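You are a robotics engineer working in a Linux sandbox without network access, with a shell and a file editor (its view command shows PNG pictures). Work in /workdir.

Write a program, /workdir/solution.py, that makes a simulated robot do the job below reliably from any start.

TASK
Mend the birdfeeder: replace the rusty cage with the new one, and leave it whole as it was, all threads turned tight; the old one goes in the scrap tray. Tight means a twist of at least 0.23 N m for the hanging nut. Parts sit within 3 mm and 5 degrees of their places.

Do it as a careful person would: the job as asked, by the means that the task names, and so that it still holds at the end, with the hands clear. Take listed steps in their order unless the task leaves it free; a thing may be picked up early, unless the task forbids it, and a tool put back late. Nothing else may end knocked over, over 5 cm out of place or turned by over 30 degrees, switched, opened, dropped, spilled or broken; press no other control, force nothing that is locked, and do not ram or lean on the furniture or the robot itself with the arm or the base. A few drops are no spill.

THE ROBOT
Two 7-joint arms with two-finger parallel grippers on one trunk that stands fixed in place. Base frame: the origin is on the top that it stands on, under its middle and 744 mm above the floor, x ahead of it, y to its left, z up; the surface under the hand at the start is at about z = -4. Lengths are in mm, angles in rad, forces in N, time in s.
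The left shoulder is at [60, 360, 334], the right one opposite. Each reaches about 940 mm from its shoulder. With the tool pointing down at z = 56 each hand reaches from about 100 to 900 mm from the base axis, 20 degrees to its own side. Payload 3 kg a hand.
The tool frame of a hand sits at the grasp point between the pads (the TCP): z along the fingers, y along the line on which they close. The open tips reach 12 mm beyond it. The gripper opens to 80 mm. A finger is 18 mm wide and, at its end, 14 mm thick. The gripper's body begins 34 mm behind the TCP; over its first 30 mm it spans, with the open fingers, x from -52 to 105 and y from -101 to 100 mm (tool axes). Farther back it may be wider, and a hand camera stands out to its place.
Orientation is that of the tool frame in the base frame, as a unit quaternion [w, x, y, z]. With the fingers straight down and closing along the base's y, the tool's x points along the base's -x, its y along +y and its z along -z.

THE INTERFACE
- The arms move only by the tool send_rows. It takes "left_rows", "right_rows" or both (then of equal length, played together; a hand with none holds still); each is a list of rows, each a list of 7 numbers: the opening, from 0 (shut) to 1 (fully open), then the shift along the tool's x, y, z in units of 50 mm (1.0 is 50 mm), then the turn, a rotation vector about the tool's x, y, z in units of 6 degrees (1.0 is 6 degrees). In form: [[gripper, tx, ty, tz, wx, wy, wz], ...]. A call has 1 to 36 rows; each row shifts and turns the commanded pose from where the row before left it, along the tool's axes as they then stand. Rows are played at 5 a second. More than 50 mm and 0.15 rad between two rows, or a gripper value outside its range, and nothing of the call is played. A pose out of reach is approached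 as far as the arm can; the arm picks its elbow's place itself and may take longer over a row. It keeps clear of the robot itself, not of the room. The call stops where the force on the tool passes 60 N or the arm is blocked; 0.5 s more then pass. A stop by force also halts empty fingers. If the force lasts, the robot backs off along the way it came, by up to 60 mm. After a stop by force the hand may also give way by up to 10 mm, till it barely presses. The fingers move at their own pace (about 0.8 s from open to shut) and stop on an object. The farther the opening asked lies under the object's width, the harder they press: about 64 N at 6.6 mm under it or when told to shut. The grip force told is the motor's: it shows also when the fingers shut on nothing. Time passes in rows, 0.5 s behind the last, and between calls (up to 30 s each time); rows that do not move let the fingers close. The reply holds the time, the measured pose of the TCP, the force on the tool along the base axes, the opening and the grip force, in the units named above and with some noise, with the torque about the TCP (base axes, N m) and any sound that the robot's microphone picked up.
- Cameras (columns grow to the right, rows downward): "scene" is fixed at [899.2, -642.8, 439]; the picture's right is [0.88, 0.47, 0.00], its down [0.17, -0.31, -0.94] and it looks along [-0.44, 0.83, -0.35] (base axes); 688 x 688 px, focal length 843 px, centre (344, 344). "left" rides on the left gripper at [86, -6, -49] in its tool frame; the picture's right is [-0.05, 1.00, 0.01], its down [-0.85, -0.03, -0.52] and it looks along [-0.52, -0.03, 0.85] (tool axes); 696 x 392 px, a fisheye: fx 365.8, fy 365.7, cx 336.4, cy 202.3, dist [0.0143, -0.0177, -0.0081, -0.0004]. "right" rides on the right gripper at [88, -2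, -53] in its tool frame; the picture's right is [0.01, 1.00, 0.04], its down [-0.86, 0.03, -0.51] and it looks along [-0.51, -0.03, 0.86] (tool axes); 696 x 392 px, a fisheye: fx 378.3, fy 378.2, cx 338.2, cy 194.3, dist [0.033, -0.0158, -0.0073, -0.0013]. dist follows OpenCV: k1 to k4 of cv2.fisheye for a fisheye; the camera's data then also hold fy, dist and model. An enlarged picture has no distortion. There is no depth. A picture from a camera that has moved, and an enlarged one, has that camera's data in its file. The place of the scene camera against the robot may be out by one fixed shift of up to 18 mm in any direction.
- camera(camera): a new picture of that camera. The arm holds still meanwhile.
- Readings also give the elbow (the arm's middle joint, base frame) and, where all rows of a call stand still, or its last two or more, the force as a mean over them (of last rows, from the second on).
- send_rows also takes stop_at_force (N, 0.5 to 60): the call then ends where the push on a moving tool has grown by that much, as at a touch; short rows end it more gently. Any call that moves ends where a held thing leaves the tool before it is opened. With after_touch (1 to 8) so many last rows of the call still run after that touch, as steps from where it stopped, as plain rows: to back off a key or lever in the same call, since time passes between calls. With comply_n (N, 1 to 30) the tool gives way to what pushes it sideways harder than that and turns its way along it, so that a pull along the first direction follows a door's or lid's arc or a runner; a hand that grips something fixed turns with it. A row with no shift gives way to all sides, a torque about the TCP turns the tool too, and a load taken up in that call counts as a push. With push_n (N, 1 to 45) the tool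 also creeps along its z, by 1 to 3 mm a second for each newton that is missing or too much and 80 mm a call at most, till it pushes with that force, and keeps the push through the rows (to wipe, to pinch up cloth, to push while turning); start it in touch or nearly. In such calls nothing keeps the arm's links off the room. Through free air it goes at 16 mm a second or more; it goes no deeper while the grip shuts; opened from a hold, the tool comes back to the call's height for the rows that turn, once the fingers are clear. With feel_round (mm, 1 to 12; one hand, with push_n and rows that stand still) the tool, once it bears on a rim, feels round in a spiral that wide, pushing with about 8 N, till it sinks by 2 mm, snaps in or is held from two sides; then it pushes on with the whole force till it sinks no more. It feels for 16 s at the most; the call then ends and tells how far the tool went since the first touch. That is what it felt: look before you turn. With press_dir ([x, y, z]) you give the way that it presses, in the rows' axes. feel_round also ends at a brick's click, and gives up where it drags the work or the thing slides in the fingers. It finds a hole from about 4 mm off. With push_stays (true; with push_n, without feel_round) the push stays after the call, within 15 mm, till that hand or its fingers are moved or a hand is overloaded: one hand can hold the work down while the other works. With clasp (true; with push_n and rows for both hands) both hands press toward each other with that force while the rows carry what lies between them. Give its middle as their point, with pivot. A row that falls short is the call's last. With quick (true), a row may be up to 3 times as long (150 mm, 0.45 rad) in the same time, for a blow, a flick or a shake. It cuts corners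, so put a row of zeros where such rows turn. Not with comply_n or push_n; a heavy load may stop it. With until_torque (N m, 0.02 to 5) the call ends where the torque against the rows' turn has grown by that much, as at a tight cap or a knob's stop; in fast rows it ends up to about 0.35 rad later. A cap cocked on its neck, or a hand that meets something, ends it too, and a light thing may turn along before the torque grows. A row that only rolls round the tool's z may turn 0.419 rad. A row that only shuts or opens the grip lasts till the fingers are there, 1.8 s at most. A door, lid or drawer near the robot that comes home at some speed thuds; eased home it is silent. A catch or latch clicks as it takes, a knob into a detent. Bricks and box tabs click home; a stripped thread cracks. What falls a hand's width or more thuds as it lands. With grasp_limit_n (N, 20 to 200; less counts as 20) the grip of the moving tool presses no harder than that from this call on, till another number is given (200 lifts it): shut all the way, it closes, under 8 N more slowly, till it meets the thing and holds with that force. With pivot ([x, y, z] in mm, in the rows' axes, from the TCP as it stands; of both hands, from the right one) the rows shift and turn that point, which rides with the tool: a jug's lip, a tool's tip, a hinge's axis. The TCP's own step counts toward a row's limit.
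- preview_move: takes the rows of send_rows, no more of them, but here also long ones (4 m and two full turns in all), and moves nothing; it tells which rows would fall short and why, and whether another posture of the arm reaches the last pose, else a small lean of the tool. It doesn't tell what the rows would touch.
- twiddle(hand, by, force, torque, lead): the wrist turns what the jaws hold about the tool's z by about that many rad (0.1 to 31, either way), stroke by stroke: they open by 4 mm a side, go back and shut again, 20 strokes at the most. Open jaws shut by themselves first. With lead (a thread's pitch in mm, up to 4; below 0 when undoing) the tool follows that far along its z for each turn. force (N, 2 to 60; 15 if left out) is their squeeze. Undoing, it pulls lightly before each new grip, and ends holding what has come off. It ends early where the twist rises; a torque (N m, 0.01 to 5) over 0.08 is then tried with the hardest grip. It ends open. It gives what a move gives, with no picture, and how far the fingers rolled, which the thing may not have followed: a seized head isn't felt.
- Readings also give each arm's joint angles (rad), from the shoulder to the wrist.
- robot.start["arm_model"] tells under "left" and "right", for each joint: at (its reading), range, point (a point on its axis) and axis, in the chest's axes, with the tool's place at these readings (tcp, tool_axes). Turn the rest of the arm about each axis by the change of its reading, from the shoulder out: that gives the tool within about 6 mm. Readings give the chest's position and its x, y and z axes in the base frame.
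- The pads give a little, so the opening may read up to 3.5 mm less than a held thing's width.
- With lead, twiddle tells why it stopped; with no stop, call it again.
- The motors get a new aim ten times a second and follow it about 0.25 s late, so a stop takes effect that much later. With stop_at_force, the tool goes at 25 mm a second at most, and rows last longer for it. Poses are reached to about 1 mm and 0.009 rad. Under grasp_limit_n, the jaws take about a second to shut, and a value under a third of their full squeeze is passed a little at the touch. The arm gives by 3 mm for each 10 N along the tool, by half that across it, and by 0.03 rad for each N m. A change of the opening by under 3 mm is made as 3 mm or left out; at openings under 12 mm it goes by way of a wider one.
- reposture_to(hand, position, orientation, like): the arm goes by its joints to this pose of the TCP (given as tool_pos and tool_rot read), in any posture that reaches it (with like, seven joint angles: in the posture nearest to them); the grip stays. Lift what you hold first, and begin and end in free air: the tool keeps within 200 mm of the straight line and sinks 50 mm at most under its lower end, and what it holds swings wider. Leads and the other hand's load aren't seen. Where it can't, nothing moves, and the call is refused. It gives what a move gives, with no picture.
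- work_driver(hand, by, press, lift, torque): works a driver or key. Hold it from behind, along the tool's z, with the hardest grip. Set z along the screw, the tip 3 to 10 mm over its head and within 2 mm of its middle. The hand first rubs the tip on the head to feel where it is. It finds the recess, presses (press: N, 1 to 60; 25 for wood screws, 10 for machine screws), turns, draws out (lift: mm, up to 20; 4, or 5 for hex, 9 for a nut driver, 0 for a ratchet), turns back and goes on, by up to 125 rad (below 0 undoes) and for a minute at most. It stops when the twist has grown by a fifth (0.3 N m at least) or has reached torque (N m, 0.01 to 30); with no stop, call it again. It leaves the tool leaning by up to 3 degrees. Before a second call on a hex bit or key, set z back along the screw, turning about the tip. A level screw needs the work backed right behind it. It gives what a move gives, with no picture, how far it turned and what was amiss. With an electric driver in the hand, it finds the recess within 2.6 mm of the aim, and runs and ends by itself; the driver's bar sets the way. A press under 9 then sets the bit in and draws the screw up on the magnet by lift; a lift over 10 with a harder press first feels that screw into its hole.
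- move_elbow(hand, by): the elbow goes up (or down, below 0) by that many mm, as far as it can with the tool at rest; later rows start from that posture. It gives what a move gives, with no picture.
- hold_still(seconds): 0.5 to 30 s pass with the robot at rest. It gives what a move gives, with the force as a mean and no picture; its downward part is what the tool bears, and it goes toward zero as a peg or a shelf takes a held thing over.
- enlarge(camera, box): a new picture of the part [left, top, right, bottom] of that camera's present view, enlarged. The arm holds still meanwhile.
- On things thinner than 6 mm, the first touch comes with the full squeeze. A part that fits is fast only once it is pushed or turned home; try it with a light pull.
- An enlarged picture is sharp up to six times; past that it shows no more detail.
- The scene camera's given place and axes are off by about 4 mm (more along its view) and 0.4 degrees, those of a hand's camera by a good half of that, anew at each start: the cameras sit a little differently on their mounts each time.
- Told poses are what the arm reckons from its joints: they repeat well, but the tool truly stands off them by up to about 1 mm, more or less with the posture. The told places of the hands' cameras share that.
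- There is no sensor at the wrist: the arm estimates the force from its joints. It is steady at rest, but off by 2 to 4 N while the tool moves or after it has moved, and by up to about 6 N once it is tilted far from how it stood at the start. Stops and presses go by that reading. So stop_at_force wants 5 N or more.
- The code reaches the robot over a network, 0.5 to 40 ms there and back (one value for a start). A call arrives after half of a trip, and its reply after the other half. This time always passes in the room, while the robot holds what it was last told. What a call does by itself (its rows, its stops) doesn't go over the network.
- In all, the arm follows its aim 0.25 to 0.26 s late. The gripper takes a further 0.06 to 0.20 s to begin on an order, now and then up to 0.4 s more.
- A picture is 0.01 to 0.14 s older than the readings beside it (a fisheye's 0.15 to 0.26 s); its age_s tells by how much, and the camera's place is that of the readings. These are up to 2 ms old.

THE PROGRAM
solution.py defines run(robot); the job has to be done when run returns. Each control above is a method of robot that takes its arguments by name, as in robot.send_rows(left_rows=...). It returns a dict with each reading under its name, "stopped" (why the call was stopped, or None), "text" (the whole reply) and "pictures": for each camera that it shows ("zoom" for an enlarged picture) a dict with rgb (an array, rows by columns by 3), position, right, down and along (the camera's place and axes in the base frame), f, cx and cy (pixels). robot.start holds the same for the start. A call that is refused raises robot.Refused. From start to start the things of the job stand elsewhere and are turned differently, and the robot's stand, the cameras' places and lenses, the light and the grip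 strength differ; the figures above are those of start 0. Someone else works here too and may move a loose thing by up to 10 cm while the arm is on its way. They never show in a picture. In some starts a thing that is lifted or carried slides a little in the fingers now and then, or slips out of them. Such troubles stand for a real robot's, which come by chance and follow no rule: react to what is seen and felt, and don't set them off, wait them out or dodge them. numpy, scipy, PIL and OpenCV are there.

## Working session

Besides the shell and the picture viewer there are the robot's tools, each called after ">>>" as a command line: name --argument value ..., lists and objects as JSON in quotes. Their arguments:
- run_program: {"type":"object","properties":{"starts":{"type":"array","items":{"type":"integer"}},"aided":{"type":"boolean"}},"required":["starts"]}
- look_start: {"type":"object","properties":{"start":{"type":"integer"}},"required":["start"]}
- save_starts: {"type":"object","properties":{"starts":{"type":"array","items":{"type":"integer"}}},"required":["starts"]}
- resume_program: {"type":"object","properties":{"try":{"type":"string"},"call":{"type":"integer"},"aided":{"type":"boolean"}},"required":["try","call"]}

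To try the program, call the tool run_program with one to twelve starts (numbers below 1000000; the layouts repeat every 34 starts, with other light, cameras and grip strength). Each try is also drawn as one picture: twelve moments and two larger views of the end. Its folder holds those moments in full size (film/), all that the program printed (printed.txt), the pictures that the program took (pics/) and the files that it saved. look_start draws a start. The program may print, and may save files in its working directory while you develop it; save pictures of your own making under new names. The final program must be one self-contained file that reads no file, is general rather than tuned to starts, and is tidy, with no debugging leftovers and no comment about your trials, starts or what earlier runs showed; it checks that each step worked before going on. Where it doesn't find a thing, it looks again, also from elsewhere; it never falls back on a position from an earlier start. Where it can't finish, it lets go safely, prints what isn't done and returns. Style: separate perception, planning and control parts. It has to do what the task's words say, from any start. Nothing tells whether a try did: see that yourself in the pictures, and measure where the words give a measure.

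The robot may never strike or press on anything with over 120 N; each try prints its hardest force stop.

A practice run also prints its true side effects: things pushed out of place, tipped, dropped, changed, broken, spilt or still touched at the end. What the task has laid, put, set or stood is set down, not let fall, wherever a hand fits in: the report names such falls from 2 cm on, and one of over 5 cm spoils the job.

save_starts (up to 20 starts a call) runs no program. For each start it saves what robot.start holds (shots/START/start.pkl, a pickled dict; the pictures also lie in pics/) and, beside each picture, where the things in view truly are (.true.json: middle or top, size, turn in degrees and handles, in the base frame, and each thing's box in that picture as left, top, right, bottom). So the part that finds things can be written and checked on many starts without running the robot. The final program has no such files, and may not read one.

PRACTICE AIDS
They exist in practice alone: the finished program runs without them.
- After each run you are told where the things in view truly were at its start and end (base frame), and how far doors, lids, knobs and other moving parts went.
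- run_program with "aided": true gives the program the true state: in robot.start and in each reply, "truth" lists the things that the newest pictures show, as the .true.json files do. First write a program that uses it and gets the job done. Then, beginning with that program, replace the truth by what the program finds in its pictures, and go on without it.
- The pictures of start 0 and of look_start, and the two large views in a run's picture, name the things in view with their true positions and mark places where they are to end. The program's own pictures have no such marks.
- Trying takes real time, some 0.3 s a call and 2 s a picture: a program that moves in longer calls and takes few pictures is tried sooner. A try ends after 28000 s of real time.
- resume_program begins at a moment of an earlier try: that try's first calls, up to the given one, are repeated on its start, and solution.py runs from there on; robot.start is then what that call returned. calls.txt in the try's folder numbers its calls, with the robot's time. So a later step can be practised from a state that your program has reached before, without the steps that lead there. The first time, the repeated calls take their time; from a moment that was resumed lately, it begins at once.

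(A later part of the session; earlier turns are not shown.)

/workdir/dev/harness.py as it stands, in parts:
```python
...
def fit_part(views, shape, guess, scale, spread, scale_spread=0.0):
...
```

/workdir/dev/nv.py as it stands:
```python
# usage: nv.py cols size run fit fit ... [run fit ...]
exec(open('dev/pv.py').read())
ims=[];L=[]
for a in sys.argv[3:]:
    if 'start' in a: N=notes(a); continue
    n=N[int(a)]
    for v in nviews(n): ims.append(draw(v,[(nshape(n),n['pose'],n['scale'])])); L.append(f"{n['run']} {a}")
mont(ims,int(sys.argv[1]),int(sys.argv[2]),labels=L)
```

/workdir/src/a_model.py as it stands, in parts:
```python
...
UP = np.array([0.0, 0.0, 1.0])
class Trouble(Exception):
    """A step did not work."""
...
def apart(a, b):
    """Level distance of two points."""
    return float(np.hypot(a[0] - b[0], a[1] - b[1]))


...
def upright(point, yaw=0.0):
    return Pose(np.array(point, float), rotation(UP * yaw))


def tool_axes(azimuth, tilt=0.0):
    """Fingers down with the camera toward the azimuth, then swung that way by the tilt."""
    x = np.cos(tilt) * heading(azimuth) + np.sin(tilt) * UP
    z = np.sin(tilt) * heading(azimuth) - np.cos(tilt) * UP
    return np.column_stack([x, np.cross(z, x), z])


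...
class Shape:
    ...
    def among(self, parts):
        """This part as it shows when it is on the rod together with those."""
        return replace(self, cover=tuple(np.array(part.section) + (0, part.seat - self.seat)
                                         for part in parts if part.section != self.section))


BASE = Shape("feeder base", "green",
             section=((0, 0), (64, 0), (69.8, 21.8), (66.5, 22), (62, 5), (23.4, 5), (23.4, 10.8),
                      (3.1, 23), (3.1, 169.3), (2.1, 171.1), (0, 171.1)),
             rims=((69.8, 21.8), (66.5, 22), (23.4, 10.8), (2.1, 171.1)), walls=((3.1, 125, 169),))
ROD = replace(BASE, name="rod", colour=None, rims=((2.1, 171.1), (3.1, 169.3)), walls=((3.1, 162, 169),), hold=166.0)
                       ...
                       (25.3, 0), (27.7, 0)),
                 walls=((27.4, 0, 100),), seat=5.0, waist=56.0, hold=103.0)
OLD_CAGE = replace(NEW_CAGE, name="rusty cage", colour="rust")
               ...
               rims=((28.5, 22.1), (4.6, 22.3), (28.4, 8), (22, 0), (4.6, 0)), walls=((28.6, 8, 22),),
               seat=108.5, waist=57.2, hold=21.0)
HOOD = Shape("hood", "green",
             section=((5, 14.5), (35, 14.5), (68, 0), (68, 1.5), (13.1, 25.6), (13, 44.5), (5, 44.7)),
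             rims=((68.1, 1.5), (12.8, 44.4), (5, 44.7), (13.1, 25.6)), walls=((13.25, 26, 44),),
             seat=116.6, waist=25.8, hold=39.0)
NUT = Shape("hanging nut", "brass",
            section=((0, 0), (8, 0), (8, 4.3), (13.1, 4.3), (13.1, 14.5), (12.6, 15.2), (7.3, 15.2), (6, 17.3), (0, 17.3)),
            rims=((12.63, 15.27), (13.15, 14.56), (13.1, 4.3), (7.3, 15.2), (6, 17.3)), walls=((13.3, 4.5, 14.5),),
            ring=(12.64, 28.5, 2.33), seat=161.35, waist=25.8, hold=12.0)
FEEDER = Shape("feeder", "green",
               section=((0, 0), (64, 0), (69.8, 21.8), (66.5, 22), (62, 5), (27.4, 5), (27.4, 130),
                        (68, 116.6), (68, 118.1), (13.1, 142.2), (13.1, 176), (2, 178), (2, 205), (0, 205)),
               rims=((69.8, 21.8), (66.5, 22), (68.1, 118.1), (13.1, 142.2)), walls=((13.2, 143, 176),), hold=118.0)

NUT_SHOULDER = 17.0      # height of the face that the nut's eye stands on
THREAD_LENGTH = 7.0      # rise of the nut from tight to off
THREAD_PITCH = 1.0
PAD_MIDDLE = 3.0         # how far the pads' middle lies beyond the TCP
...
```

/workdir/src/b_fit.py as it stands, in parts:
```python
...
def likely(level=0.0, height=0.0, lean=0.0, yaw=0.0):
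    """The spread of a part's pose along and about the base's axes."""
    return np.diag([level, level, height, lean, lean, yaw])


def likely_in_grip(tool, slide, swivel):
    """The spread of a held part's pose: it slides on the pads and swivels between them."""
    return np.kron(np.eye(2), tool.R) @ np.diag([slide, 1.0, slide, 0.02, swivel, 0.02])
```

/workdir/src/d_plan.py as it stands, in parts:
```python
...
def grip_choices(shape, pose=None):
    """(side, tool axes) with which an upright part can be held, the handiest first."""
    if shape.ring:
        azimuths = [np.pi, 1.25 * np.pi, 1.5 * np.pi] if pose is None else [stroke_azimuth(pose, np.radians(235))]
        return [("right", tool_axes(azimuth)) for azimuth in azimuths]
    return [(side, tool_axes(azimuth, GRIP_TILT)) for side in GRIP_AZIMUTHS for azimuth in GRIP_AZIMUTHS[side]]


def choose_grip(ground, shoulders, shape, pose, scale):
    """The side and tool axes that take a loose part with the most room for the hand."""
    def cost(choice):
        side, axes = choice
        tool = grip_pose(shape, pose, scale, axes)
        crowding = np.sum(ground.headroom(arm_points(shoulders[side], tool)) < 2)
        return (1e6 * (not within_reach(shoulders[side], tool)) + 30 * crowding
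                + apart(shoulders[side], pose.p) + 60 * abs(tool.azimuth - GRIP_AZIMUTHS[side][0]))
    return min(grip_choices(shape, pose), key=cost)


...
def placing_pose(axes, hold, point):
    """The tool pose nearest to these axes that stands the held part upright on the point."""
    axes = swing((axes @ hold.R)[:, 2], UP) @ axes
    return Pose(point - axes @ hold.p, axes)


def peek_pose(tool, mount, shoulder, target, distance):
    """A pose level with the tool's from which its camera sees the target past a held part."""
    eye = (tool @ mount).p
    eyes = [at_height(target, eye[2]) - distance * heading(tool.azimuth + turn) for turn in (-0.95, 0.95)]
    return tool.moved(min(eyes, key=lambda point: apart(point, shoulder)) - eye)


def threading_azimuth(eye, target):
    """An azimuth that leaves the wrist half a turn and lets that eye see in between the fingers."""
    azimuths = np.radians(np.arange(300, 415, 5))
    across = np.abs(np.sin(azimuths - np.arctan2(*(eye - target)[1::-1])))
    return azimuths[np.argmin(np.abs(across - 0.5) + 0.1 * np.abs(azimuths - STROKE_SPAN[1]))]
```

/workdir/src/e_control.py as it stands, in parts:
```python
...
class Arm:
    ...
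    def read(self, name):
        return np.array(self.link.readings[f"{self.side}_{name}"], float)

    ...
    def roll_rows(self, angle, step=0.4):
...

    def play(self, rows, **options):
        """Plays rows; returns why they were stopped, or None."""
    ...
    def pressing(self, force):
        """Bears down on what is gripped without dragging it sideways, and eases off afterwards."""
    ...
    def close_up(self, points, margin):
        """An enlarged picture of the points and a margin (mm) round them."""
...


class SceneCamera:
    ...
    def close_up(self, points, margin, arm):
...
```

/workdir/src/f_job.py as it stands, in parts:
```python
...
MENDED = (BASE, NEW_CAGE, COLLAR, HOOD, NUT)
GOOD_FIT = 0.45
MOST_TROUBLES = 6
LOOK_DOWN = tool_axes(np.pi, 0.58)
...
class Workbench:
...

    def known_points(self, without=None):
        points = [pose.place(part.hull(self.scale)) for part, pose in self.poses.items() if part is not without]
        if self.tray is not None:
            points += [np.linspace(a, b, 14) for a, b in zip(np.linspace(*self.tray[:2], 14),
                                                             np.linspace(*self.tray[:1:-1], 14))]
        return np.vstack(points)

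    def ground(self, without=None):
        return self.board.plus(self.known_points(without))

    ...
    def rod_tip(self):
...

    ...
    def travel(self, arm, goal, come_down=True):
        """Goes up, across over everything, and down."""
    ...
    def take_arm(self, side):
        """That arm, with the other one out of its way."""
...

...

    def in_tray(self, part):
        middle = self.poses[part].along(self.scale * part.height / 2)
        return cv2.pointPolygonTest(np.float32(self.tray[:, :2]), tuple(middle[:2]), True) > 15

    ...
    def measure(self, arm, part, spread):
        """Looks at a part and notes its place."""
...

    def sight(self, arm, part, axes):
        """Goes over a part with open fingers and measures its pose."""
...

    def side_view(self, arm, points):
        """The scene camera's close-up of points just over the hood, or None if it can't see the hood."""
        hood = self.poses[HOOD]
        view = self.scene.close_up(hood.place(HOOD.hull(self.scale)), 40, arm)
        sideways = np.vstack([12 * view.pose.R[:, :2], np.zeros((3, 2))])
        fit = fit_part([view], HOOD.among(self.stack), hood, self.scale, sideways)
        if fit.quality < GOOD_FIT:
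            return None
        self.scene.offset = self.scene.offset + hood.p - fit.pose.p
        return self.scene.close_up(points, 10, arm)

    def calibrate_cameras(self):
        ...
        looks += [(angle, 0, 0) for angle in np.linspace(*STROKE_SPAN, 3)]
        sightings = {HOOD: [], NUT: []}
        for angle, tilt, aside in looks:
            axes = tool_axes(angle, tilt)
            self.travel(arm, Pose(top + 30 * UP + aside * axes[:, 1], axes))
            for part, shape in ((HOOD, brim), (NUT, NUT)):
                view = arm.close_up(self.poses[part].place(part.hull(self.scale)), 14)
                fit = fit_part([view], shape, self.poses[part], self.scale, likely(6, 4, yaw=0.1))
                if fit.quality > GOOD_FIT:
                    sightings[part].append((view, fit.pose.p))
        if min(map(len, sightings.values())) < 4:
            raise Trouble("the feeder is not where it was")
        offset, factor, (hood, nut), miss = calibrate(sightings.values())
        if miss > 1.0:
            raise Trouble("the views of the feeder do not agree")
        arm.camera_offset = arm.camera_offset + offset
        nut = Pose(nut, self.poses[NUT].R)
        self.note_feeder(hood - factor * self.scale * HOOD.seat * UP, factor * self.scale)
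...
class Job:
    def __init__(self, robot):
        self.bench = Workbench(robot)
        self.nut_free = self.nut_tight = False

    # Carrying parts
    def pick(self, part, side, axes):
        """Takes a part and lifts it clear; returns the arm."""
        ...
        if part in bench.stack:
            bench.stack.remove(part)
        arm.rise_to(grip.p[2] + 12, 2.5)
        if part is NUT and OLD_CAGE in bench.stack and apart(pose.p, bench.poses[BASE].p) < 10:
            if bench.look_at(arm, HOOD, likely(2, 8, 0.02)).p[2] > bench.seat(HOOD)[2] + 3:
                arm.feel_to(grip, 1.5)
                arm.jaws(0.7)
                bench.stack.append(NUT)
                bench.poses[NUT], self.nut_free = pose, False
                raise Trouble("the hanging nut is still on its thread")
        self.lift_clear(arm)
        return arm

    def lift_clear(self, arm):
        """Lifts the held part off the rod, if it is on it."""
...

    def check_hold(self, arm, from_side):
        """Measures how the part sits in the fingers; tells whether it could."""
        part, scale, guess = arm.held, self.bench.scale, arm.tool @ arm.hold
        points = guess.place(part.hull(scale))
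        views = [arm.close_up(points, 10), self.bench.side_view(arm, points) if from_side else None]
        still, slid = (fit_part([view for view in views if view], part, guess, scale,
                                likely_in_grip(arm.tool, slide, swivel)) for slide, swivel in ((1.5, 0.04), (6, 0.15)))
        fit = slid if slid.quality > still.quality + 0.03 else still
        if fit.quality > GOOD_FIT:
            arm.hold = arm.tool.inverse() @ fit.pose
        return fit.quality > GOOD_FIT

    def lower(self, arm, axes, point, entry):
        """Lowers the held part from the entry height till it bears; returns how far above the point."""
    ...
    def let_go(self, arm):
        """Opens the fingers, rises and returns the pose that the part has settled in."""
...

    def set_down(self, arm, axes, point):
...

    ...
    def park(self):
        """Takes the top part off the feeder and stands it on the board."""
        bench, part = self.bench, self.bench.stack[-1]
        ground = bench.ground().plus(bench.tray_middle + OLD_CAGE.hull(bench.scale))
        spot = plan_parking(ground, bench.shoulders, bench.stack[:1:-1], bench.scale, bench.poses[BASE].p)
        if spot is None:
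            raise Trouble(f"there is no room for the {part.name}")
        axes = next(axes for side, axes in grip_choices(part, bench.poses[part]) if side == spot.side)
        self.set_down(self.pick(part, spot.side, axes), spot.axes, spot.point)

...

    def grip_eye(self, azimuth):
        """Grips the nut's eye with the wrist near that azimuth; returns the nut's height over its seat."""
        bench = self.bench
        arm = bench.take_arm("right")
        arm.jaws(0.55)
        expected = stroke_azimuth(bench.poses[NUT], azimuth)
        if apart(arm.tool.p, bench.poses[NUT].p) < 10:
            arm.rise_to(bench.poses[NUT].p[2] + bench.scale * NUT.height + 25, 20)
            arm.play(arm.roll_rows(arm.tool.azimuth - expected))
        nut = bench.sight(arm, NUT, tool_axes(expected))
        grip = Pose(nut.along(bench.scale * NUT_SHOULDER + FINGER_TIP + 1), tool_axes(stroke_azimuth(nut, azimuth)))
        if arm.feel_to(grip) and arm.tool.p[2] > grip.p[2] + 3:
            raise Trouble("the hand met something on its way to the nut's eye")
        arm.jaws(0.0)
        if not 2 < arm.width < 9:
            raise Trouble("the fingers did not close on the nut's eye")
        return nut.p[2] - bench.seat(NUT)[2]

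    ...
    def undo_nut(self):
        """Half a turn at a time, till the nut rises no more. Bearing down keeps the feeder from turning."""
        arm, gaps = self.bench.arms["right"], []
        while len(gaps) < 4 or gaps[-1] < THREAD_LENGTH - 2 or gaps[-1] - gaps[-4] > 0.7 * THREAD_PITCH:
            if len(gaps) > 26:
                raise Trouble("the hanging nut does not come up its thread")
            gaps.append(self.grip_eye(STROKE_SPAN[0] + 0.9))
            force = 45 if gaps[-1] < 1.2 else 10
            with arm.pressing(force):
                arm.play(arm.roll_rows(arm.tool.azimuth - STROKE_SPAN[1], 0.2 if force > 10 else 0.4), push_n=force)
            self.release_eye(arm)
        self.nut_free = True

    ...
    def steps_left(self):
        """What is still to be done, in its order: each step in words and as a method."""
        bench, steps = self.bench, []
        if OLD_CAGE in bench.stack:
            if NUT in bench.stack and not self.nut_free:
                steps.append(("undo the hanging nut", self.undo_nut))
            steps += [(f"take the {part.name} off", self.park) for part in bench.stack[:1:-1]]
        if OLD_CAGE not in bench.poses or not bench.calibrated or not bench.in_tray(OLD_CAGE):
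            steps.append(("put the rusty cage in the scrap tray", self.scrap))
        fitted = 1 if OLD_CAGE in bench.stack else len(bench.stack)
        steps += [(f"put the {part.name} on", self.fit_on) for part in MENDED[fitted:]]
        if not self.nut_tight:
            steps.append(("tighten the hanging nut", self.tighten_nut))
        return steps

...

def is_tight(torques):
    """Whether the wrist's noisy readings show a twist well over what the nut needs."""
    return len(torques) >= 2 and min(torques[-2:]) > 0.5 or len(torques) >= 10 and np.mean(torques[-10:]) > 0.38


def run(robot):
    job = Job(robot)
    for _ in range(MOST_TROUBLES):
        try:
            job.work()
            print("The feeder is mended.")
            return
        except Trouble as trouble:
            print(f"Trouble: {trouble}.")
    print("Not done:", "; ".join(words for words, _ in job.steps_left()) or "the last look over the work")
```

```bash
cd /workdir && cat > dev/ed.py <<'P'
def sub(f,a,b):
    f=f if '/' in f else {'a':'src/a_model.py','b':'src/b_fit.py','c':'src/c_scene.py','d':'src/d_plan.py','e':'src/e_control.py','f':'src/f_job.py'}[f]
    s=open(f).read(); assert s.count(a)==1,(f,a,s.count(a)); open(f,'w').write(s.replace(a,b))
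def cut(f,a,b,new):
    """Replace from a up to (not including) b; b None = end."""
    f=f if '/' in f else {'a':'src/a_model.py','b':'src/b_fit.py','c':'src/c_scene.py','d':'src/d_plan.py','e':'src/e_control.py','f':'src/f_job.py'}[f]
    s=open(f).read(); assert s.count(a)==1,(f,a,s.count(a)); i=s.index(a); j=len(s) if b is None else s.index(b,i)
    open(f,'w').write(s[:i]+new+s[j:])
P
python3 - <<'P'
exec(open('dev/ed.py').read())
sub('a','seat=116.6, waist','seat=117.4, waist'); sub('a','seat=161.35','seat=161.7'); sub('a','seat=108.5','seat=109.3'); sub('a','seat=5.0','seat=6.0')
sub('a','THREAD_LENGTH = 7.0      # rise of the nut from tight to off\n','')
sub('a','(68, 116.6), (68, 118.1), (13.1, 142.2)','(68, 117.4), (68, 118.9), (13.1, 143)'); sub('a','(68.1, 118.1), (13.1, 142.2)','(68.1, 118.9), (13.1, 143)')
cut('d','def peek_pose','def threading_azimuth','')
sub('d','''def choose_grip(ground, shoulders, shape, pose, scale):
    """The side and tool axes that take a loose part with the most room for the hand."""''','''def choose_grip(ground, shoulders, shape, pose, scale):
    """The side, of those given, and the tool axes that hold a part there with the most room for the hand."""''')
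sub('d','min(grip_choices(shape, pose), key=cost)','min((choice for choice in grip_choices(shape, pose) if choice[0] in shoulders), key=cost)')
sub('f','''    def in_tray(self, part):''','''    def grip_for(self, part, pose, sides=("left", "right")):
        """The side and tool axes with which to hold a part in that pose."""
        ground = self.ground(without=[part, *self.stack] if apart(pose.p, self.rod_tip) < 10 else [part])
        return choose_grip(ground, {side: self.shoulders[side] for side in sides}, part, pose, self.scale)

    def in_tray(self, part):''')
sub('f','def known_points(self, without=None)','def known_points(self, without=())'); sub('f','if part is not without]','if part not in without]'); sub('f','def ground(self, without=None)','def ground(self, without=())')
sub('f','''        self.nut_free = self.nut_tight = False
''','''        self.thread_length = None      # how far the nut rose till it was free
        self.nut_tight = False
''')
sub('f','bench.poses[NUT], self.nut_free = pose, False','bench.poses[NUT], self.thread_length = pose, None')
sub('f','if NUT in bench.stack and not self.nut_free:','if NUT in bench.stack and self.thread_length is None:')
sub('f','self.nut_free = True','self.thread_length = np.mean(gaps[-2:])')
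sub('f','gaps[-1] < THREAD_LENGTH - 2 or','gaps[-1] < 3 * THREAD_PITCH or')
sub('f','if len(gaps) > 26:','if len(gaps) > 24 or len(gaps) > 6 and gaps[-1] - gaps[-7] < THREAD_PITCH:')
cut('f','        still, slid = (fit_part(','        if fit.quality > GOOD_FIT:\n            arm.hold','''        fits = [fit_part([view for view in views if view], part, guess, scale, likely_in_grip(arm.tool, slide, swivel))
                for slide, swivel in ((1.5, 0.03), (6, 0.03), (6, 0.15))]
        fit = next(fit for fit in fits if fit.quality > max(other.quality for other in fits) - 0.04)
''')
cut('f','''        axes = next(axes for side, axes in grip_choices(part, bench.poses[part])''','    def grip_eye','''        self.set_down(self.pick(part, *bench.grip_for(part, bench.poses[part], [spot.side])), spot.axes, spot.point)

    def scrap(self):
        """Stands the rusty cage in the middle of the scrap tray."""
        bench = self.bench
        sides = ["right"] if OLD_CAGE in bench.stack else ["left", "right"]
        arm = self.pick(OLD_CAGE, *bench.grip_for(OLD_CAGE, bench.poses[OLD_CAGE], sides))
        _, axes = bench.grip_for(OLD_CAGE, upright(bench.tray_middle), [arm.side])
        self.set_down(arm, axes, bench.tray_middle)

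    def put_over_rod(self, arm, axes, seat):
        """Lowers the held part over the rod to its seat; if it catches, tries a little to each side."""
        entry = self.bench.rod_tip[2] - self.bench.scale * arm.held.section[0][1]
        for offset in ((0, 0, 0), (2, 0, 0), (-2, 0, 0), (0, 2, 0), (0, -2, 0)):
            short = self.lower(arm, axes, seat + offset, entry)
            if short < -4:
                raise Trouble(f"the {arm.held.name} has missed the rod")
            if short < min(2.5, entry - seat[2] - 1.2):
                return
            self.lift_clear(arm)
        raise Trouble(f"the {arm.held.name} does not go down to its seat")

    def leave_on_rod(self, arm, seat):
        part, pose = arm.held, self.let_go(arm)
        if abs(pose.p[2] - seat[2]) > 3 or pose.lean > 0.09:
            raise Trouble(f"the {part.name} does not sit right")
        self.bench.stack.append(part)

    def fit_on(self):
        """Puts the next part on the rod."""
        bench = self.bench
        part = MENDED[len(bench.stack)]
        side, axes = bench.grip_for(part, bench.poses[part])
        _, final_axes = bench.grip_for(part, upright(bench.seat(part)), [side])
        bench.sight(bench.take_arm(side), BASE, final_axes)
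        arm = self.pick(part, side, axes)
        self.put_over_rod(arm, final_axes, bench.seat(part))
        self.leave_on_rod(arm, bench.seat(part))

    def start_nut(self):
        """Sets the nut on the rod's tip and gives it its first half turn."""
        bench = self.bench
        arm = self.pick(NUT, *bench.grip_for(NUT, bench.poses[NUT]))
        axes = tool_axes(threading_azimuth(np.array(bench.scene.optics["position"]), bench.rod_tip))
        bench.travel(arm, placing_pose(axes, arm.hold, bench.rod_tip + 25 * UP))
        bench.measure_rod_tip(arm)
        seat = bench.seat(NUT) + self.thread_length * UP
        self.put_over_rod(arm, axes, seat)
        with arm.pressing(8):
            arm.play(arm.roll_rows(np.pi, 0.3), push_n=8)
        self.leave_on_rod(arm, seat)

''')
sub('f','''    def side_view(self, arm, points):''','''    def measure_rod_tip(self, arm):
        """Notes where the rod stands out of the hood, which has some play round it."""
        self.measure(arm, HOOD, likely(5, 2))
        view = arm.close_up(self.rod_tip[None], 15)
        fit = fit_part([view], ROD.among(self.stack), upright(self.seat(BASE)), self.scale, likely(1.5))
        if fit.quality < 0.3:
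            raise Trouble("the rod's tip does not show")
        self.poses[BASE] = fit.pose

    def side_view(self, arm, points):''')
sub('f','''self.fit_on) for part in MENDED[fitted:]]''','''self.start_nut if part is NUT else self.fit_on) for part in MENDED[fitted:]]''')
cut('f','def is_tight','def run(robot)','''def is_tight(torques):
    """Whether the wrist's noisy readings show a twist well over what the nut needs.

    The first readings, from the freely running nut, give their zero. A weaker twist, at which
    the whole feeder turns along, has to show in more readings.
    """
    zero = np.clip(np.mean(torques[:20]), -0.15, 0.15) if len(torques) >= 20 else 0.1
    return any(len(torques) >= count and np.median(torques[-count:]) - zero > TIGHT + margin
               for count, margin in ((3, 0.3), (9, 0.17), (25, 0.06)))


''')
sub('f','GOOD_FIT = 0.45\n','TIGHT = 0.23\nGOOD_FIT = 0.45\n')
sub('f','MOST_TROUBLES = 6','MOST_TROUBLES = 4')
P
sh dev/mk.sh dev/harness.py
```

```text
1416 solution.py
```

>>> run_program --starts '[1,2,7,9,10,11,12,13,14,15,16,17]' --aided true

```text
start 1: the program ran to its end; ended at 934 s after 731 calls; force stops 0; side effects: none; picture: runs/014_start1/film.png
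truly, at the start (base frame, mm): feeder base middle [540.0, 56.0, 95.0], turned 136.0 degrees; new cage middle [531.0, 272.0, 65.0], turned -44.0 degrees; green hood middle [540.0, 56.0, 150.0], turned 136.0 degrees; hanging nut middle [540.0, 56.0, 196.0], turned 136.0 degrees; rusty cage middle [540.0, 56.0, 70.0], turned 136.0 degrees; feeder scrap top [418.0, -176.0, 12.0], turned 6.0 degrees; bird feeder leaflet middle [263.0, 176.0, 135.0], turned 93.0 degrees; scrap tray middle [418.0, -176.0, 22.0], turned 6.0 degrees; cork project board middle [414.0, 69.0, 3.0], turned 93.0 degrees
truly, at the end (base frame, mm): feeder base middle [554.0, 54.0, 95.0], turned 127.0 degrees; new cage middle [555.0, 54.0, 70.0], turned -59.0 degrees; green hood middle [554.0, 54.0, 150.0], turned 127.0 degrees; hanging nut middle [554.0, 54.0, 196.0], turned 60.0 degrees; rusty cage middle [419.0, -175.0, 69.0], turned 143.0 degrees; feeder scrap top [418.0, -176.0, 12.0], turned 6.0 degrees; scrap tray middle [418.0, -176.0, 22.0], turned 6.0 degrees; bird feeder leaflet middle [264.0, 176.0, 135.0], turned 93.0 degrees
The feeder is mended.

start 2: the program ran to its end; ended at 826 s after 648 calls; force stops 0; side effects: none; picture: runs/014_start2/film.png
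truly, at the start (base frame, mm): feeder base middle [492.0, 91.0, 81.0], turned 81.0 degrees; new cage middle [534.0, 319.0, 53.0], turned 136.0 degrees; green hood middle [492.0, 91.0, 131.0], turned 81.0 degrees; hanging nut middle [492.0, 91.0, 174.0], turned 81.0 degrees; rusty cage middle [492.0, 91.0, 58.0], turned 81.0 degrees; feeder scrap top [327.0, -153.0, 4.0], turned -113.0 degrees; bird feeder leaflet middle [247.0, 248.0, 123.0], turned 75.0 degrees; scrap tray middle [327.0, -153.0, 15.0], turned -113.0 degrees; cork project board middle [363.0, 100.0, -4.0], turned 75.0 degrees
truly, at the end (base frame, mm): feeder base middle [492.0, 97.0, 81.0], turned 62.0 degrees; new cage middle [492.0, 97.0, 58.0], turned 86.0 degrees; green hood middle [491.0, 97.0, 132.0], turned 21.0 degrees; hanging nut middle [492.0, 97.0, 174.0], turned -95.0 degrees; rusty cage middle [328.0, -152.0, 57.0], turned 92.0 degrees; feeder scrap top [327.0, -153.0, 4.0], turned -113.0 degrees; bird feeder leaflet middle [247.0, 248.0, 123.0], turned 75.0 degrees
The feeder is mended.

start 7: the program ran to its end; ended at 157 s after 165 calls; force stops 0; side effects: none; picture: runs/014_start7/film.png
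truly, at the start (base frame, mm): feeder base middle [577.0, 114.0, 90.0], turned 50.0 degrees; new cage middle [530.0, 295.0, 59.0], turned 41.0 degrees; green hood middle [577.0, 114.0, 146.0], turned 50.0 degrees; hanging nut middle [577.0, 114.0, 194.0], turned -50.0 degrees; rusty cage middle [577.0, 114.0, 64.0], turned 50.0 degrees; feeder scrap top [452.0, -130.0, 4.0], turned 79.0 degrees; bird feeder leaflet middle [294.0, 244.0, 126.0], turned 87.0 degrees; scrap tray middle [452.0, -130.0, 15.0], turned 79.0 degrees
truly, at the end (base frame, mm): feeder base middle [577.0, 114.0, 90.0], turned 50.0 degrees; new cage middle [530.0, 295.0, 59.0], turned 41.0 degrees; green hood middle [577.0, 114.0, 146.0], turned 50.0 degrees; hanging nut middle [577.0, 114.0, 194.0], turned -50.0 degrees; rusty cage middle [577.0, 114.0, 64.0], turned 50.0 degrees; feeder scrap top [452.0, -130.0, 4.0], turned 79.0 degrees; cork project board middle [437.0, 125.0, -4.0], turned 87.0 degrees; bird feeder leaflet middle [294.0, 244.0, 126.0], turned 87.0 degrees; scrap tray middle [452.0, -130.0, 15.0], turned 79.0 degrees
Trouble: the feeder is not where it was.
Trouble: the feeder is not where it was.
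Trouble: the feeder is not where it was.
Trouble: the feeder is not where it was.
Not done: undo the hanging nut; take the hanging nut off; take the hood off; take the collar off; put the rusty cage in the scrap tray; put the new cage on; put the collar on; put the hood on; put the hanging nut on; tighten the hanging nut

start 9: the program ran to its end; ended at 874 s after 700 calls; force stops 0; side effects: none; picture: runs/014_start9/film.png
truly, at the start (base frame, mm): feeder base middle [496.0, 66.0, 83.0], turned 58.0 degrees; new cage middle [465.0, 195.0, 56.0], turned 108.0 degrees; green hood middle [496.0, 66.0, 132.0], turned 58.0 degrees; hanging nut middle [496.0, 66.0, 173.0], turned 4.0 degrees; rusty cage middle [496.0, 66.0, 60.0], turned 58.0 degrees; feeder scrap top [434.0, -211.0, 9.0], turned -101.0 degrees; scrap tray middle [434.0, -211.0, 20.0], turned -101.0 degrees; bird feeder leaflet middle [316.0, 181.0, 136.0], turned 82.0 degrees; cork project board middle [443.0, 45.0, 0.0], turned 82.0 degrees
truly, at the end (base frame, mm): feeder base middle [497.0, 68.0, 83.0], turned 49.0 degrees; new cage middle [498.0, 68.0, 60.0], turned 64.0 degrees; green hood middle [497.0, 68.0, 132.0], turned 49.0 degrees; hanging nut middle [497.0, 68.0, 172.0], turned -156.0 degrees; rusty cage middle [434.0, -211.0, 60.0], turned 46.0 degrees; feeder scrap top [434.0, -211.0, 9.0], turned -101.0 degrees; bird feeder leaflet middle [316.0, 181.0, 136.0], turned 82.0 degrees; scrap tray middle [434.0, -211.0, 20.0], turned -101.0 degrees
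The feeder is mended.

start 10: the program ran to its end; ended at 513 s after 390 calls; force stops 0; side effects: none; picture: runs/014_start10/film.png
truly, at the start (base frame, mm): feeder base middle [555.0, 18.0, 88.0], turned 30.0 degrees; new cage middle [559.0, 243.0, 58.0], turned 15.0 degrees; green hood middle [555.0, 18.0, 141.0], turned 30.0 degrees; hanging nut middle [555.0, 18.0, 186.0], turned 30.0 degrees; rusty cage middle [555.0, 18.0, 63.0], turned 30.0 degrees; feeder scrap top [382.0, -187.0, 6.0], turned -95.0 degrees; bird feeder leaflet middle [321.0, 217.0, 130.0], turned 78.0 degrees; cork project board middle [439.0, 74.0, -2.0], turned 78.0 degrees; scrap tray middle [382.0, -187.0, 16.0], turned -95.0 degrees
truly, at the end (base frame, mm): feeder base middle [554.0, 19.0, 88.0], turned 31.0 degrees; new cage middle [559.0, 243.0, 58.0], turned 15.0 degrees; green collar middle [632.0, 156.0, 14.0], turned 11.0 degrees; green hood middle [540.0, -231.0, 25.0], turned 30.0 degrees; hanging nut middle [544.0, -115.0, 25.0], turned 89.0 degrees; rusty cage middle [554.0, 20.0, 63.0], turned 25.0 degrees; feeder scrap top [382.0, -187.0, 6.0], turned -95.0 degrees; cork project board middle [439.0, 74.0, -2.0], turned 78.0 degrees; bird feeder leaflet middle [321.0, 217.0, 130.0], turned 78.0 degrees; scrap tray middle [382.0, -187.0, 16.0], turned -95.0 degrees
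Trouble: the rusty cage has left the fingers.
Trouble: the rusty cage is not to be seen.
Trouble: the rusty cage is not to be seen.
Trouble: the rusty cage is not to be seen.
Not done: put the rusty cage in the scrap tray; put the new cage on; put the collar on; put the hood on; put the hanging nut on; tighten the hanging nut

start 11: the program ran to its end; ended at 958 s after 754 calls; force stops 0; side effects: none; picture: runs/014_start11/film.png
truly, at the start (base frame, mm): feeder base middle [552.0, -35.0, 94.0], turned 121.0 degrees; new cage middle [475.0, 178.0, 64.0], turned -18.0 degrees; green hood middle [552.0, -35.0, 148.0], turned 121.0 degrees; hanging nut middle [552.0, -35.0, 193.0], turned 121.0 degrees; rusty cage middle [552.0, -35.0, 69.0], turned 121.0 degrees; feeder scrap top [429.0, -264.0, 12.0], turned -15.0 degrees; bird feeder leaflet middle [319.0, 124.0, 131.0], turned 83.0 degrees; scrap tray middle [429.0, -264.0, 24.0], turned -15.0 degrees; cork project board middle [450.0, -12.0, 3.0], turned 83.0 degrees
truly, at the end (base frame, mm): feeder base middle [556.0, -40.0, 94.0], turned 119.0 degrees; new cage middle [555.0, -39.0, 69.0], turned -44.0 degrees; green hood middle [555.0, -41.0, 148.0], turned 120.0 degrees; hanging nut middle [556.0, -40.0, 193.0], turned -114.0 degrees; rusty cage middle [430.0, -262.0, 68.0], turned 125.0 degrees; feeder scrap top [429.0, -264.0, 12.0], turned -15.0 degrees; bird feeder leaflet middle [319.0, 124.0, 131.0], turned 83.0 degrees; scrap tray middle [429.0, -264.0, 24.0], turned -15.0 degrees; cork project board middle [450.0, -12.0, 3.0], turned 83.0 degrees
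The feeder is mended.

start 12: the program ran to its end; ended at 592 s after 468 calls; force stops 0; side effects: the hand isn't clear of feeder roof; feeder nut was dropped, not set down; picture: runs/014_start12/film.png
truly, at the start (base frame, mm): feeder base middle [549.0, 148.0, 88.0], turned 109.0 degrees; new cage middle [583.0, 275.0, 61.0], turned 177.0 degrees; green hood middle [549.0, 148.0, 138.0], turned 109.0 degrees; hanging nut middle [549.0, 148.0, 181.0], turned -137.0 degrees; rusty cage middle [549.0, 148.0, 65.0], turned 109.0 degrees; feeder scrap top [382.0, -147.0, 12.0], turned -101.0 degrees; scrap tray middle [382.0, -147.0, 23.0], turned -101.0 degrees; bird feeder leaflet middle [289.0, 249.0, 141.0], turned 80.0 degrees
truly, at the end (base frame, mm): feeder base middle [543.0, 153.0, 88.0], turned 117.0 degrees; new cage middle [544.0, 153.0, 65.0], turned 157.0 degrees; green hood middle [543.0, 154.0, 138.0], turned 118.0 degrees; hanging nut middle [496.0, 20.0, 29.0], turned -29.0 degrees; rusty cage middle [384.0, -149.0, 64.0], turned 117.0 degrees; feeder scrap top [382.0, -147.0, 12.0], turned -101.0 degrees; cork project board middle [413.0, 110.0, 4.0], turned 80.0 degrees; scrap tray middle [382.0, -147.0, 23.0], turned -101.0 degrees; bird feeder leaflet middle [289.0, 249.0, 141.0], turned 80.0 degrees
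Trouble: the hanging nut has left the fingers.
Trouble: the hood has left the fingers.
Trouble: the right hand did not get to [499.  14.  72.]: it fell short.
Trouble: the right hand did not get to [502.  16. 113.]: it fell short.
Not done: put the hanging nut on; tighten the hanging nut

start 13: the program ran to its end; ended at 1000 s after 793 calls; force stops 0; side effects: none; picture: runs/014_start13/film.png
truly, at the start (base frame, mm): feeder base middle [542.0, 26.0, 87.0], turned 57.0 degrees; new cage middle [466.0, 313.0, 58.0], turned -156.0 degrees; green hood middle [542.0, 26.0, 141.0], turned 57.0 degrees; hanging nut middle [542.0, 26.0, 185.0], turned 57.0 degrees; rusty cage middle [542.0, 26.0, 63.0], turned 57.0 degrees; feeder scrap top [427.0, -234.0, 6.0], turned -94.0 degrees; scrap tray middle [427.0, -234.0, 18.0], turned -94.0 degrees; bird feeder leaflet middle [272.0, 160.0, 125.0], turned 91.0 degrees
truly, at the end (base frame, mm): feeder base middle [552.0, 29.0, 87.0], turned 43.0 degrees; new cage middle [552.0, 28.0, 63.0], turned -161.0 degrees; green hood middle [552.0, 29.0, 141.0], turned 42.0 degrees; hanging nut middle [552.0, 29.0, 185.0], turned 73.0 degrees; rusty cage middle [428.0, -232.0, 62.0], turned 68.0 degrees; feeder scrap top [427.0, -233.0, 6.0], turned -94.0 degrees; scrap tray middle [427.0, -233.0, 18.0], turned -94.0 degrees; bird feeder leaflet middle [273.0, 160.0, 125.0], turned 91.0 degrees
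The feeder is mended.

start 14: the program ran to its end; ended at 811 s after 660 calls; force stops 0; side effects: none; picture: runs/014_start14/film.png
truly, at the start (base frame, mm): feeder base middle [482.0, 106.0, 80.0], turned 55.0 degrees; new cage middle [514.0, 299.0, 53.0], turned -3.0 degrees; green hood middle [482.0, 106.0, 129.0], turned 55.0 degrees; hanging nut middle [482.0, 106.0, 169.0], turned 55.0 degrees; rusty cage middle [482.0, 106.0, 58.0], turned 55.0 degrees; feeder scrap top [394.0, -162.0, 6.0], turned 169.0 degrees; bird feeder leaflet middle [305.0, 222.0, 131.0], turned 75.0 degrees; scrap tray middle [394.0, -162.0, 17.0], turned 169.0 degrees
truly, at the end (base frame, mm): feeder base middle [498.0, 107.0, 80.0], turned 34.0 degrees; new cage middle [498.0, 107.0, 58.0], turned -30.0 degrees; green hood middle [498.0, 108.0, 129.0], turned 33.0 degrees; hanging nut middle [498.0, 107.0, 169.0], turned 86.0 degrees; rusty cage middle [395.0, -161.0, 57.0], turned 60.0 degrees; feeder scrap top [394.0, -162.0, 6.0], turned 169.0 degrees; bird feeder leaflet middle [305.0, 222.0, 131.0], turned 75.0 degrees; scrap tray middle [394.0, -162.0, 17.0], turned 169.0 degrees
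The feeder is mended.

start 15: the program ran to its end; ended at 951 s after 758 calls; force stops 0; side effects: none; picture: runs/014_start15/film.png
truly, at the start (base frame, mm): feeder base middle [547.0, -9.0, 84.0], turned 55.0 degrees; new cage middle [638.0, 289.0, 57.0], turned -66.0 degrees; green hood middle [547.0, -9.0, 133.0], turned 55.0 degrees; hanging nut middle [547.0, -9.0, 175.0], turned -38.0 degrees; rusty cage middle [547.0, -9.0, 62.0], turned 55.0 degrees; feeder scrap top [451.0, -211.0, 11.0], turned -99.0 degrees; bird feeder leaflet middle [350.0, 202.0, 129.0], turned 80.0 degrees; scrap tray middle [451.0, -211.0, 22.0], turned -99.0 degrees
truly, at the end (base frame, mm): feeder base middle [547.0, -15.0, 84.0], turned 48.0 degrees; new cage middle [547.0, -16.0, 62.0], turned -41.0 degrees; green hood middle [547.0, -15.0, 133.0], turned -11.0 degrees; hanging nut middle [547.0, -15.0, 174.0], turned 22.0 degrees; rusty cage middle [451.0, -213.0, 62.0], turned 62.0 degrees; feeder scrap top [452.0, -211.0, 11.0], turned -99.0 degrees; bird feeder leaflet middle [350.0, 202.0, 129.0], turned 80.0 degrees; scrap tray middle [452.0, -211.0, 22.0], turned -99.0 degrees
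Trouble: the feeder is not where it was.
Trouble: there is no room for the hanging nut.
The feeder is mended.

start 16: the program ran to its end; ended at 842 s after 690 calls; force stops 0; side effects: none; picture: runs/014_start16/film.png
truly, at the start (base frame, mm): feeder base middle [484.0, 36.0, 85.0], turned 39.0 degrees; new cage middle [613.0, 270.0, 57.0], turned -162.0 degrees; green hood middle [484.0, 36.0, 136.0], turned 39.0 degrees; hanging nut middle [484.0, 36.0, 179.0], turned 113.0 degrees; rusty cage middle [484.0, 36.0, 62.0], turned 39.0 degrees; feeder scrap top [384.0, -127.0, 8.0], turned -98.0 degrees; bird feeder leaflet middle [327.0, 282.0, 127.0], turned 73.0 degrees; cork project board middle [442.0, 131.0, 0.0], turned 73.0 degrees
truly, at the end (base frame, mm): feeder base middle [482.0, 42.0, 85.0], turned 40.0 degrees; new cage middle [482.0, 41.0, 62.0], turned -133.0 degrees; green hood middle [482.0, 42.0, 136.0], turned -1.0 degrees; hanging nut middle [482.0, 42.0, 179.0], turned -56.0 degrees; rusty cage middle [385.0, -128.0, 61.0], turned 90.0 degrees; feeder scrap top [384.0, -127.0, 8.0], turned -98.0 degrees; bird feeder leaflet middle [327.0, 283.0, 127.0], turned 73.0 degrees; scrap tray middle [384.0, -127.0, 19.0], turned -98.0 degrees; cork project board middle [442.0, 131.0, 0.0], turned 73.0 degrees
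Trouble: the left hand did not get to [556. 454. 317.]: it fell short.
Trouble: the left hand did not get to [540. 290. 410.]: stopped in row 2 (left hand): the arm was blocked; the commanded pose is now the measured one.
Trouble: the left hand did not get to [540. 290. 410.]: stopped in row 2 (left hand): the arm was blocked; the commanded pose is now the measured one.
The feeder is mended.

start 17: the program ran to its end; ended at 647 s after 493 calls; force stops 0; side effects: none; picture: runs/014_start17/film.png
truly, at the start (base frame, mm): feeder base middle [507.0, 88.0, 84.0], turned 86.0 degrees; new cage middle [486.0, 249.0, 56.0], turned 175.0 degrees; green hood middle [507.0, 88.0, 134.0], turned 86.0 degrees; hanging nut middle [507.0, 88.0, 176.0], turned -131.0 degrees; rusty cage middle [507.0, 88.0, 61.0], turned 86.0 degrees; feeder scrap top [448.0, -155.0, 8.0], turned 105.0 degrees; scrap tray middle [448.0, -155.0, 19.0], turned 105.0 degrees; bird feeder leaflet middle [261.0, 237.0, 133.0], turned 93.0 degrees; cork project board middle [416.0, 126.0, -1.0], turned 93.0 degrees
truly, at the end (base frame, mm): feeder base middle [501.0, 90.0, 84.0], turned 92.0 degrees; new cage middle [501.0, 90.0, 61.0], turned 175.0 degrees; green hood middle [502.0, 90.0, 134.0], turned 91.0 degrees; hanging nut middle [499.0, -8.0, 24.0], turned -103.0 degrees; rusty cage middle [448.0, -155.0, 60.0], turned 95.0 degrees; feeder scrap top [448.0, -155.0, 8.0], turned 105.0 degrees; scrap tray middle [448.0, -155.0, 19.0], turned 105.0 degrees; cork project board middle [416.0, 126.0, -1.0], turned 93.0 degrees; bird feeder leaflet middle [260.0, 237.0, 133.0], turned 93.0 degrees
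Trouble: the hanging nut is not where it should be.
Trouble: the hanging nut is not to be seen.
Trouble: the hanging nut is not to be seen.
Trouble: the hanging nut is not to be seen.
Not done: put the hanging nut on; tighten the hanging nut
```

```bash
cd /workdir; sed -n '8,32p' runs/014_start7/log.txt | cut -c1-125; echo; grep -m1 "! calibrate" -B20 runs/014_start15/log.txt | cut -c1-125;  grep -m1 "! park" -B5 runs/014_start15/log.txt | cut -c1-125; echo; grep -m1 "^\[.*\] ! " -B8 -A12 runs/014_start17/log.txt | cut -c1-135
```

```text
[7 6]    fit6 feeder v2 [579.8 109.3 -12.8] lean 0.0 q 0.69 err [  2.8  -4.7 -11.2] tilt 0
[7 6]    fit7 feeder v2 [579.4 109.4  -4.6] lean 0.0 q 0.63 err [ 2.4 -4.6  0.5] tilt 0
[7 6]    fit8 new cage v2 [531.2 295.3  -4.2] lean 0.0 q 0.66 err [ 1.2  0.3 -3.8] tilt 0
[7 6]    fit9 new cage v2 [752.9 529.3  -6.7] lean 0.0 q 0.08 err [222.9 234.3  -6.4] tilt 0
[7 6]    fit10 new cage v2 [338.5 229.6  -9.6] lean 0.0 q 0.33 err [-191.5  -65.4   -9.3] tilt 0
[7 6] > calibrate_cameras
[11 16]    fit11 hanging nut v1 [572.7 116.2 164.7] lean 0.0 q 0.95 err [-4.3  2.2 -6. ] tilt 0 yaw -1 by 50.0
[15 19]    fit12 hood v1 [574.7 117.3 114.4] lean 0.0 q 0.99 err [-2.3  3.3 -7.6] tilt 0
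[17 20]    fit13 hanging nut v1 [570.6 116.3 157.1] lean 0.0 q 0.33 err [ -6.4   2.3 -13.6] tilt 0 yaw 4 by 50.0
[22 23]    fit14 hood v1 [571.  115.  114.3] lean 0.0 q 1.02 err [-6.   1.  -7.8] tilt 0
[24 24]    fit15 hanging nut v1 [570.8 113.3 158.8] lean 0.0 q 0.40 err [ -6.2  -0.7 -11.9] tilt 0 yaw 2 by 50.0
[29 29]    fit16 hood v1 [576.5 112.  113.5] lean 0.0 q 1.01 err [-0.5 -2.  -8.5] tilt 0
[31 30]    fit17 hanging nut v1 [576.8 111.7 162.9] lean 0.0 q 1.11 err [-0.2 -2.3 -7.9] tilt 0 yaw 1 by 50.0
[34 34]    fit18 hood v1 [578.1 113.8 113.7] lean 0.0 q 0.98 err [ 1.1 -0.2 -8.3] tilt 0
[36 34]    fit19 hanging nut v1 [578.5 114.3 162.6] lean 0.0 q 1.08 err [ 1.5  0.3 -8.1] tilt 0 yaw 0 by 50.0
[39 38]    fit20 hood v1 [576.2 115.4 113.7] lean 0.0 q 0.99 err [-0.8  1.4 -8.4] tilt 0
[41 39]    fit21 hanging nut v1 [576.5 115.4 163.6] lean 0.0 q 0.93 err [-0.5  1.4 -7.1] tilt 0 yaw 1 by 50.0
[41 39] ! calibrate_cameras Trouble('the feeder is not where it was')
[41 39] ! work Trouble('the feeder is not where it was')
[41 39] > work
[41 39] > survey
[48 48]    fit22 feeder v2 [572.6 118.  -14.8] lean 0.0 q 0.68 err [ -4.4   4.  -13.1] tilt 0
[48 48]    fit23 new cage v2 [531.  295.3  -3.6] lean 0.0 q 0.67 err [ 1.   0.3 -3.3] tilt 0
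[48 48] > calibrate_cameras
[52 54]    fit24 hanging nut v1 [572.8 115.9 164.2] lean 0.0 q 1.02 err [-4.2  1.9 -6.5] tilt 0 yaw -1 by 50.0

[7 6]    fit3 feeder v2 [548.  -13.8   0.4] lean 0.0 q 0.79 err [ 1.  -4.8 -4.5] tilt 0
[7 6]    fit4 feeder v2 [549.7  -8.2  -6.8] lean 0.0 q 0.60 err [ 2.7  0.8 -5.9] tilt 0
[7 6]    fit5 feeder v2 [550.3  -7.3  -6.3] lean 0.0 q 0.56 err [ 3.3  1.7 -2.3] tilt 0
[7 6]    fit6 feeder v2 [551.7  -4.1 -18.3] lean 0.0 q 0.49 err [  4.7   4.9 -10.4] tilt 0
[7 6]    fit7 feeder v2 [550.6  -9.2 -18.5] lean 0.0 q 0.44 err [ 3.6 -0.2 -6.5] tilt 0
[7 6]    fit8 new cage v2 [639.5 287.9  -2. ] lean 0.0 q 0.68 err [ 1.5 -1.1 -8.1] tilt 0
[7 6]    fit9 new cage v2 [674.6  68.1  -5.1] lean 0.0 q 0.46 err [  36.6 -220.9  -11.2] tilt 0
[7 6]    fit10 new cage v2 [700.   90.8   3.2] lean 0.0 q 0.00 err [  62.  -198.2   -2.9] tilt 0
[7 6] > calibrate_cameras
[12 18]    fit11 hanging nut v1 [543.9 -10.2 148.9] lean 0.0 q 0.94 err [-3.1 -1.2 -6.1] tilt 0 yaw -0 by 55.0
[17 22]    fit12 hood v1 [544.5 -10.1 105.9] lean 0.0 q 0.95 err [-2.5 -1.1 -6.6] tilt 0
[19 23]    fit13 hanging nut v1 [540.7 -12.5 145.8] lean 0.0 q 0.33 err [-6.3 -3.5 -9.2] tilt 0 yaw -9 by 55.0
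[24 28]    fit14 hood v1 [543.4 -11.  106.9] lean 0.0 q 0.99 err [-3.6 -2.  -5.6] tilt 0
[26 28]    fit15 hanging nut v1 [544.2 -10.5 149.7] lean 0.0 q 0.00 err [-2.8 -1.5 -5.4] tilt 0 yaw 0 by 55.0
[31 34]    fit16 hood v1 [550.1 -13.8 107.8] lean 0.0 q 0.97 err [ 3.1 -4.8 -4.7] tilt 0
[33 35]    fit17 hanging nut v1 [549.6 -13.4 149.4] lean 0.0 q 1.08 err [ 2.6 -4.4 -5.6] tilt 0 yaw 1 by 55.0
[36 39]    fit18 hood v1 [552.3  -6.5 107.7] lean 0.0 q 0.95 err [ 5.3  2.5 -4.8] tilt 0
[38 40]    fit19 hanging nut v1 [552.2  -6.3 148.5] lean 0.0 q 1.03 err [ 5.2  2.7 -6.5] tilt 0 yaw -0 by 55.0
[41 44]    fit20 hood v1 [545.2  -4.5 108.1] lean 0.0 q 0.95 err [-1.8  4.5 -4.4] tilt 0
[43 45]    fit21 hanging nut v1 [545.9  -4.6 150. ] lean 0.0 q 0.97 err [-1.1  4.4 -5. ] tilt 0 yaw 1 by 55.0
[43 45] ! calibrate_cameras Trouble('the feeder is not where it was')
[259 325] < grip_eye 6.6
[263 331] > survey
[270 341]    fit53 feeder v2 [534.4  -7.6   6.2] lean 0.0 q 0.85 err [-0.6 -2.6  0.1] tilt 0
[270 341]    fit54 new cage v2 [638.3 286.2   4. ] lean 0.0 q 0.69 err [ 0.3 -2.8 -2.6] tilt 0
[270 341] > park
[270 341] ! park Trouble('there is no room for the hanging nut')

[426 533] > survey
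[432 539]    fit112 feeder v2 [501.6  90.6   2.1] lean 0.0 q 0.89 err [ 0.6  0.6 -1.6] tilt 0
[432 539]    fit113 rusty cage v2 [ 448.4 -154.8    5.9] lean 0.0 q 0.70 err [ 0.4  0.2 -2.2] tilt 0
[432 539]    fit114 hanging nut v2 [575.8 -31.3   0.8] lean 0.0 q 0.76 err [-0.2  0.7 -2.8] tilt 0 yaw -5 by 92.0
[432 539] > start_nut
[432 539] > pick hanging nut
[438 548]    truth hanging nut [576.0, -32.0, 24.0] -> [499.0, -8.0, 24.0] tilt 0
[438 548]    fit115 hanging nut v1 [586.2 -35.3   6.6] lean 0.0 q 0.06 err [ 87.2 -27.3   3. ] tilt 0 yaw -77 by 92.0
[438 548] ! pick Trouble('the hanging nut is not where it should be')
[438 548] ! start_nut Trouble('the hanging nut is not where it should be')
[438 548] ! work Trouble('the hanging nut is not where it should be')
[438 548] > work
[438 548] > survey
[445 556]    fit116 feeder v2 [501.4  90.1   3.2] lean 0.0 q 0.89 err [ 0.4  0.1 -0.6] tilt 0
[445 556]    fit117 rusty cage v2 [ 448.3 -155.2    6.7] lean 0.0 q 0.68 err [ 0.3 -0.2 -1.3] tilt 0
[445 556]    fit118 hanging nut v2 [571.7 -30.2  -3.1] lean 0.0 q 0.02 err [ 72.7 -22.2  -6.7] tilt 0 yaw 34 by 92.0
[445 556]    fit119 hanging nut v2 [499.7  -3.9 -10.8] lean 0.0 q 0.38 err [  0.7   4.1 -14.4] tilt 0 yaw 11 by 92.0
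[445 556]    fit120 hanging nut v2 [498.7  -5.   -5.6] lean 0.0 q 0.37 err [-0.3  3.  -9.2] tilt 0 yaw 4 by 92.0
[445 556]    fit121 hanging nut v2 [498.3  -9.3  11.5] lean 0.0 q 0.35 err [-0.7 -1.3  7.8] tilt 0 yaw 1 by 92.0
[445 556]    fit122 hanging nut v2 [498.3  -9.   10.3] lean 0.0 q 0.34 err [-0.7 -1.   6.7] tilt 0 yaw 1 by 92.0
[451 564]    fit123 feeder v4 [501.4  90.4   2.9] lean 0.0 q 0.87 err [ 0.4  0.4 -0.8] tilt 0
```

```bash
cd /workdir && python3 dev/nv.py 4 300 014_start7 13 15 014_start15 13 15 && cp dev/a.png dev/b.png && python3 dev/nv.py 2 600 014_start17 123 014_start15 53 && python3 -c "
import cv2,numpy as np
cv2.imwrite('dev/a.png',np.vstack([cv2.imread('dev/b.png'),cv2.imread('dev/a.png')]))"; grep "hanging nut v[46]" runs/014_start17/log.txt | head -10 | cut -c1-110
```

```text
[451 564]    fit125 hanging nut v4 [575.5 -22.3   1. ] lean 0.0 q 0.01 err [ 76.5 -14.3  -2.6] tilt 0 yaw 26 b
[451 564]    fit126 hanging nut v4 [498.4  -6.9   1.4] lean 0.0 q 0.38 err [-0.6  1.1 -2.2] tilt 0 yaw -0 by 9
[451 564]    fit127 hanging nut v4 [498.3  -6.8   1. ] lean 0.0 q 0.37 err [-0.7  1.2 -2.7] tilt 0 yaw 15 by 9
[451 564]    fit128 hanging nut v4 [498.3  -7.    1.3] lean 0.0 q 0.38 err [-0.7  1.  -2.3] tilt 0 yaw -0 by 9
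[451 564]    fit129 hanging nut v4 [498.4  -9.5   7.7] lean 0.0 q 0.38 err [-0.6 -1.5  4.1] tilt 0 yaw -1 by 9
[457 578]    fit132 hanging nut v6 [581.  -33.9   5.1] lean 0.0 q 0.01 err [ 82.  -25.9   1.5] tilt 0 yaw 10 b
[457 578]    fit133 hanging nut v6 [498.3  -8.7   7.4] lean 0.0 q 0.38 err [-0.7 -0.7  3.8] tilt 0 yaw 1 by 92
[457 578]    fit134 hanging nut v6 [498.2  -9.    7.9] lean 0.0 q 0.35 err [-0.8 -1.   4.3] tilt 0 yaw 32 by 9
[457 578]    fit135 hanging nut v6 [498.3  -8.6   7. ] lean 0.0 q 0.38 err [-0.7 -0.6  3.4] tilt 0 yaw 1 by 92
[457 578]    fit136 hanging nut v6 [498.3  -8.7   7.1] lean 0.0 q 0.38 err [-0.7 -0.7  3.5] tilt 0 yaw 1 by 92
```

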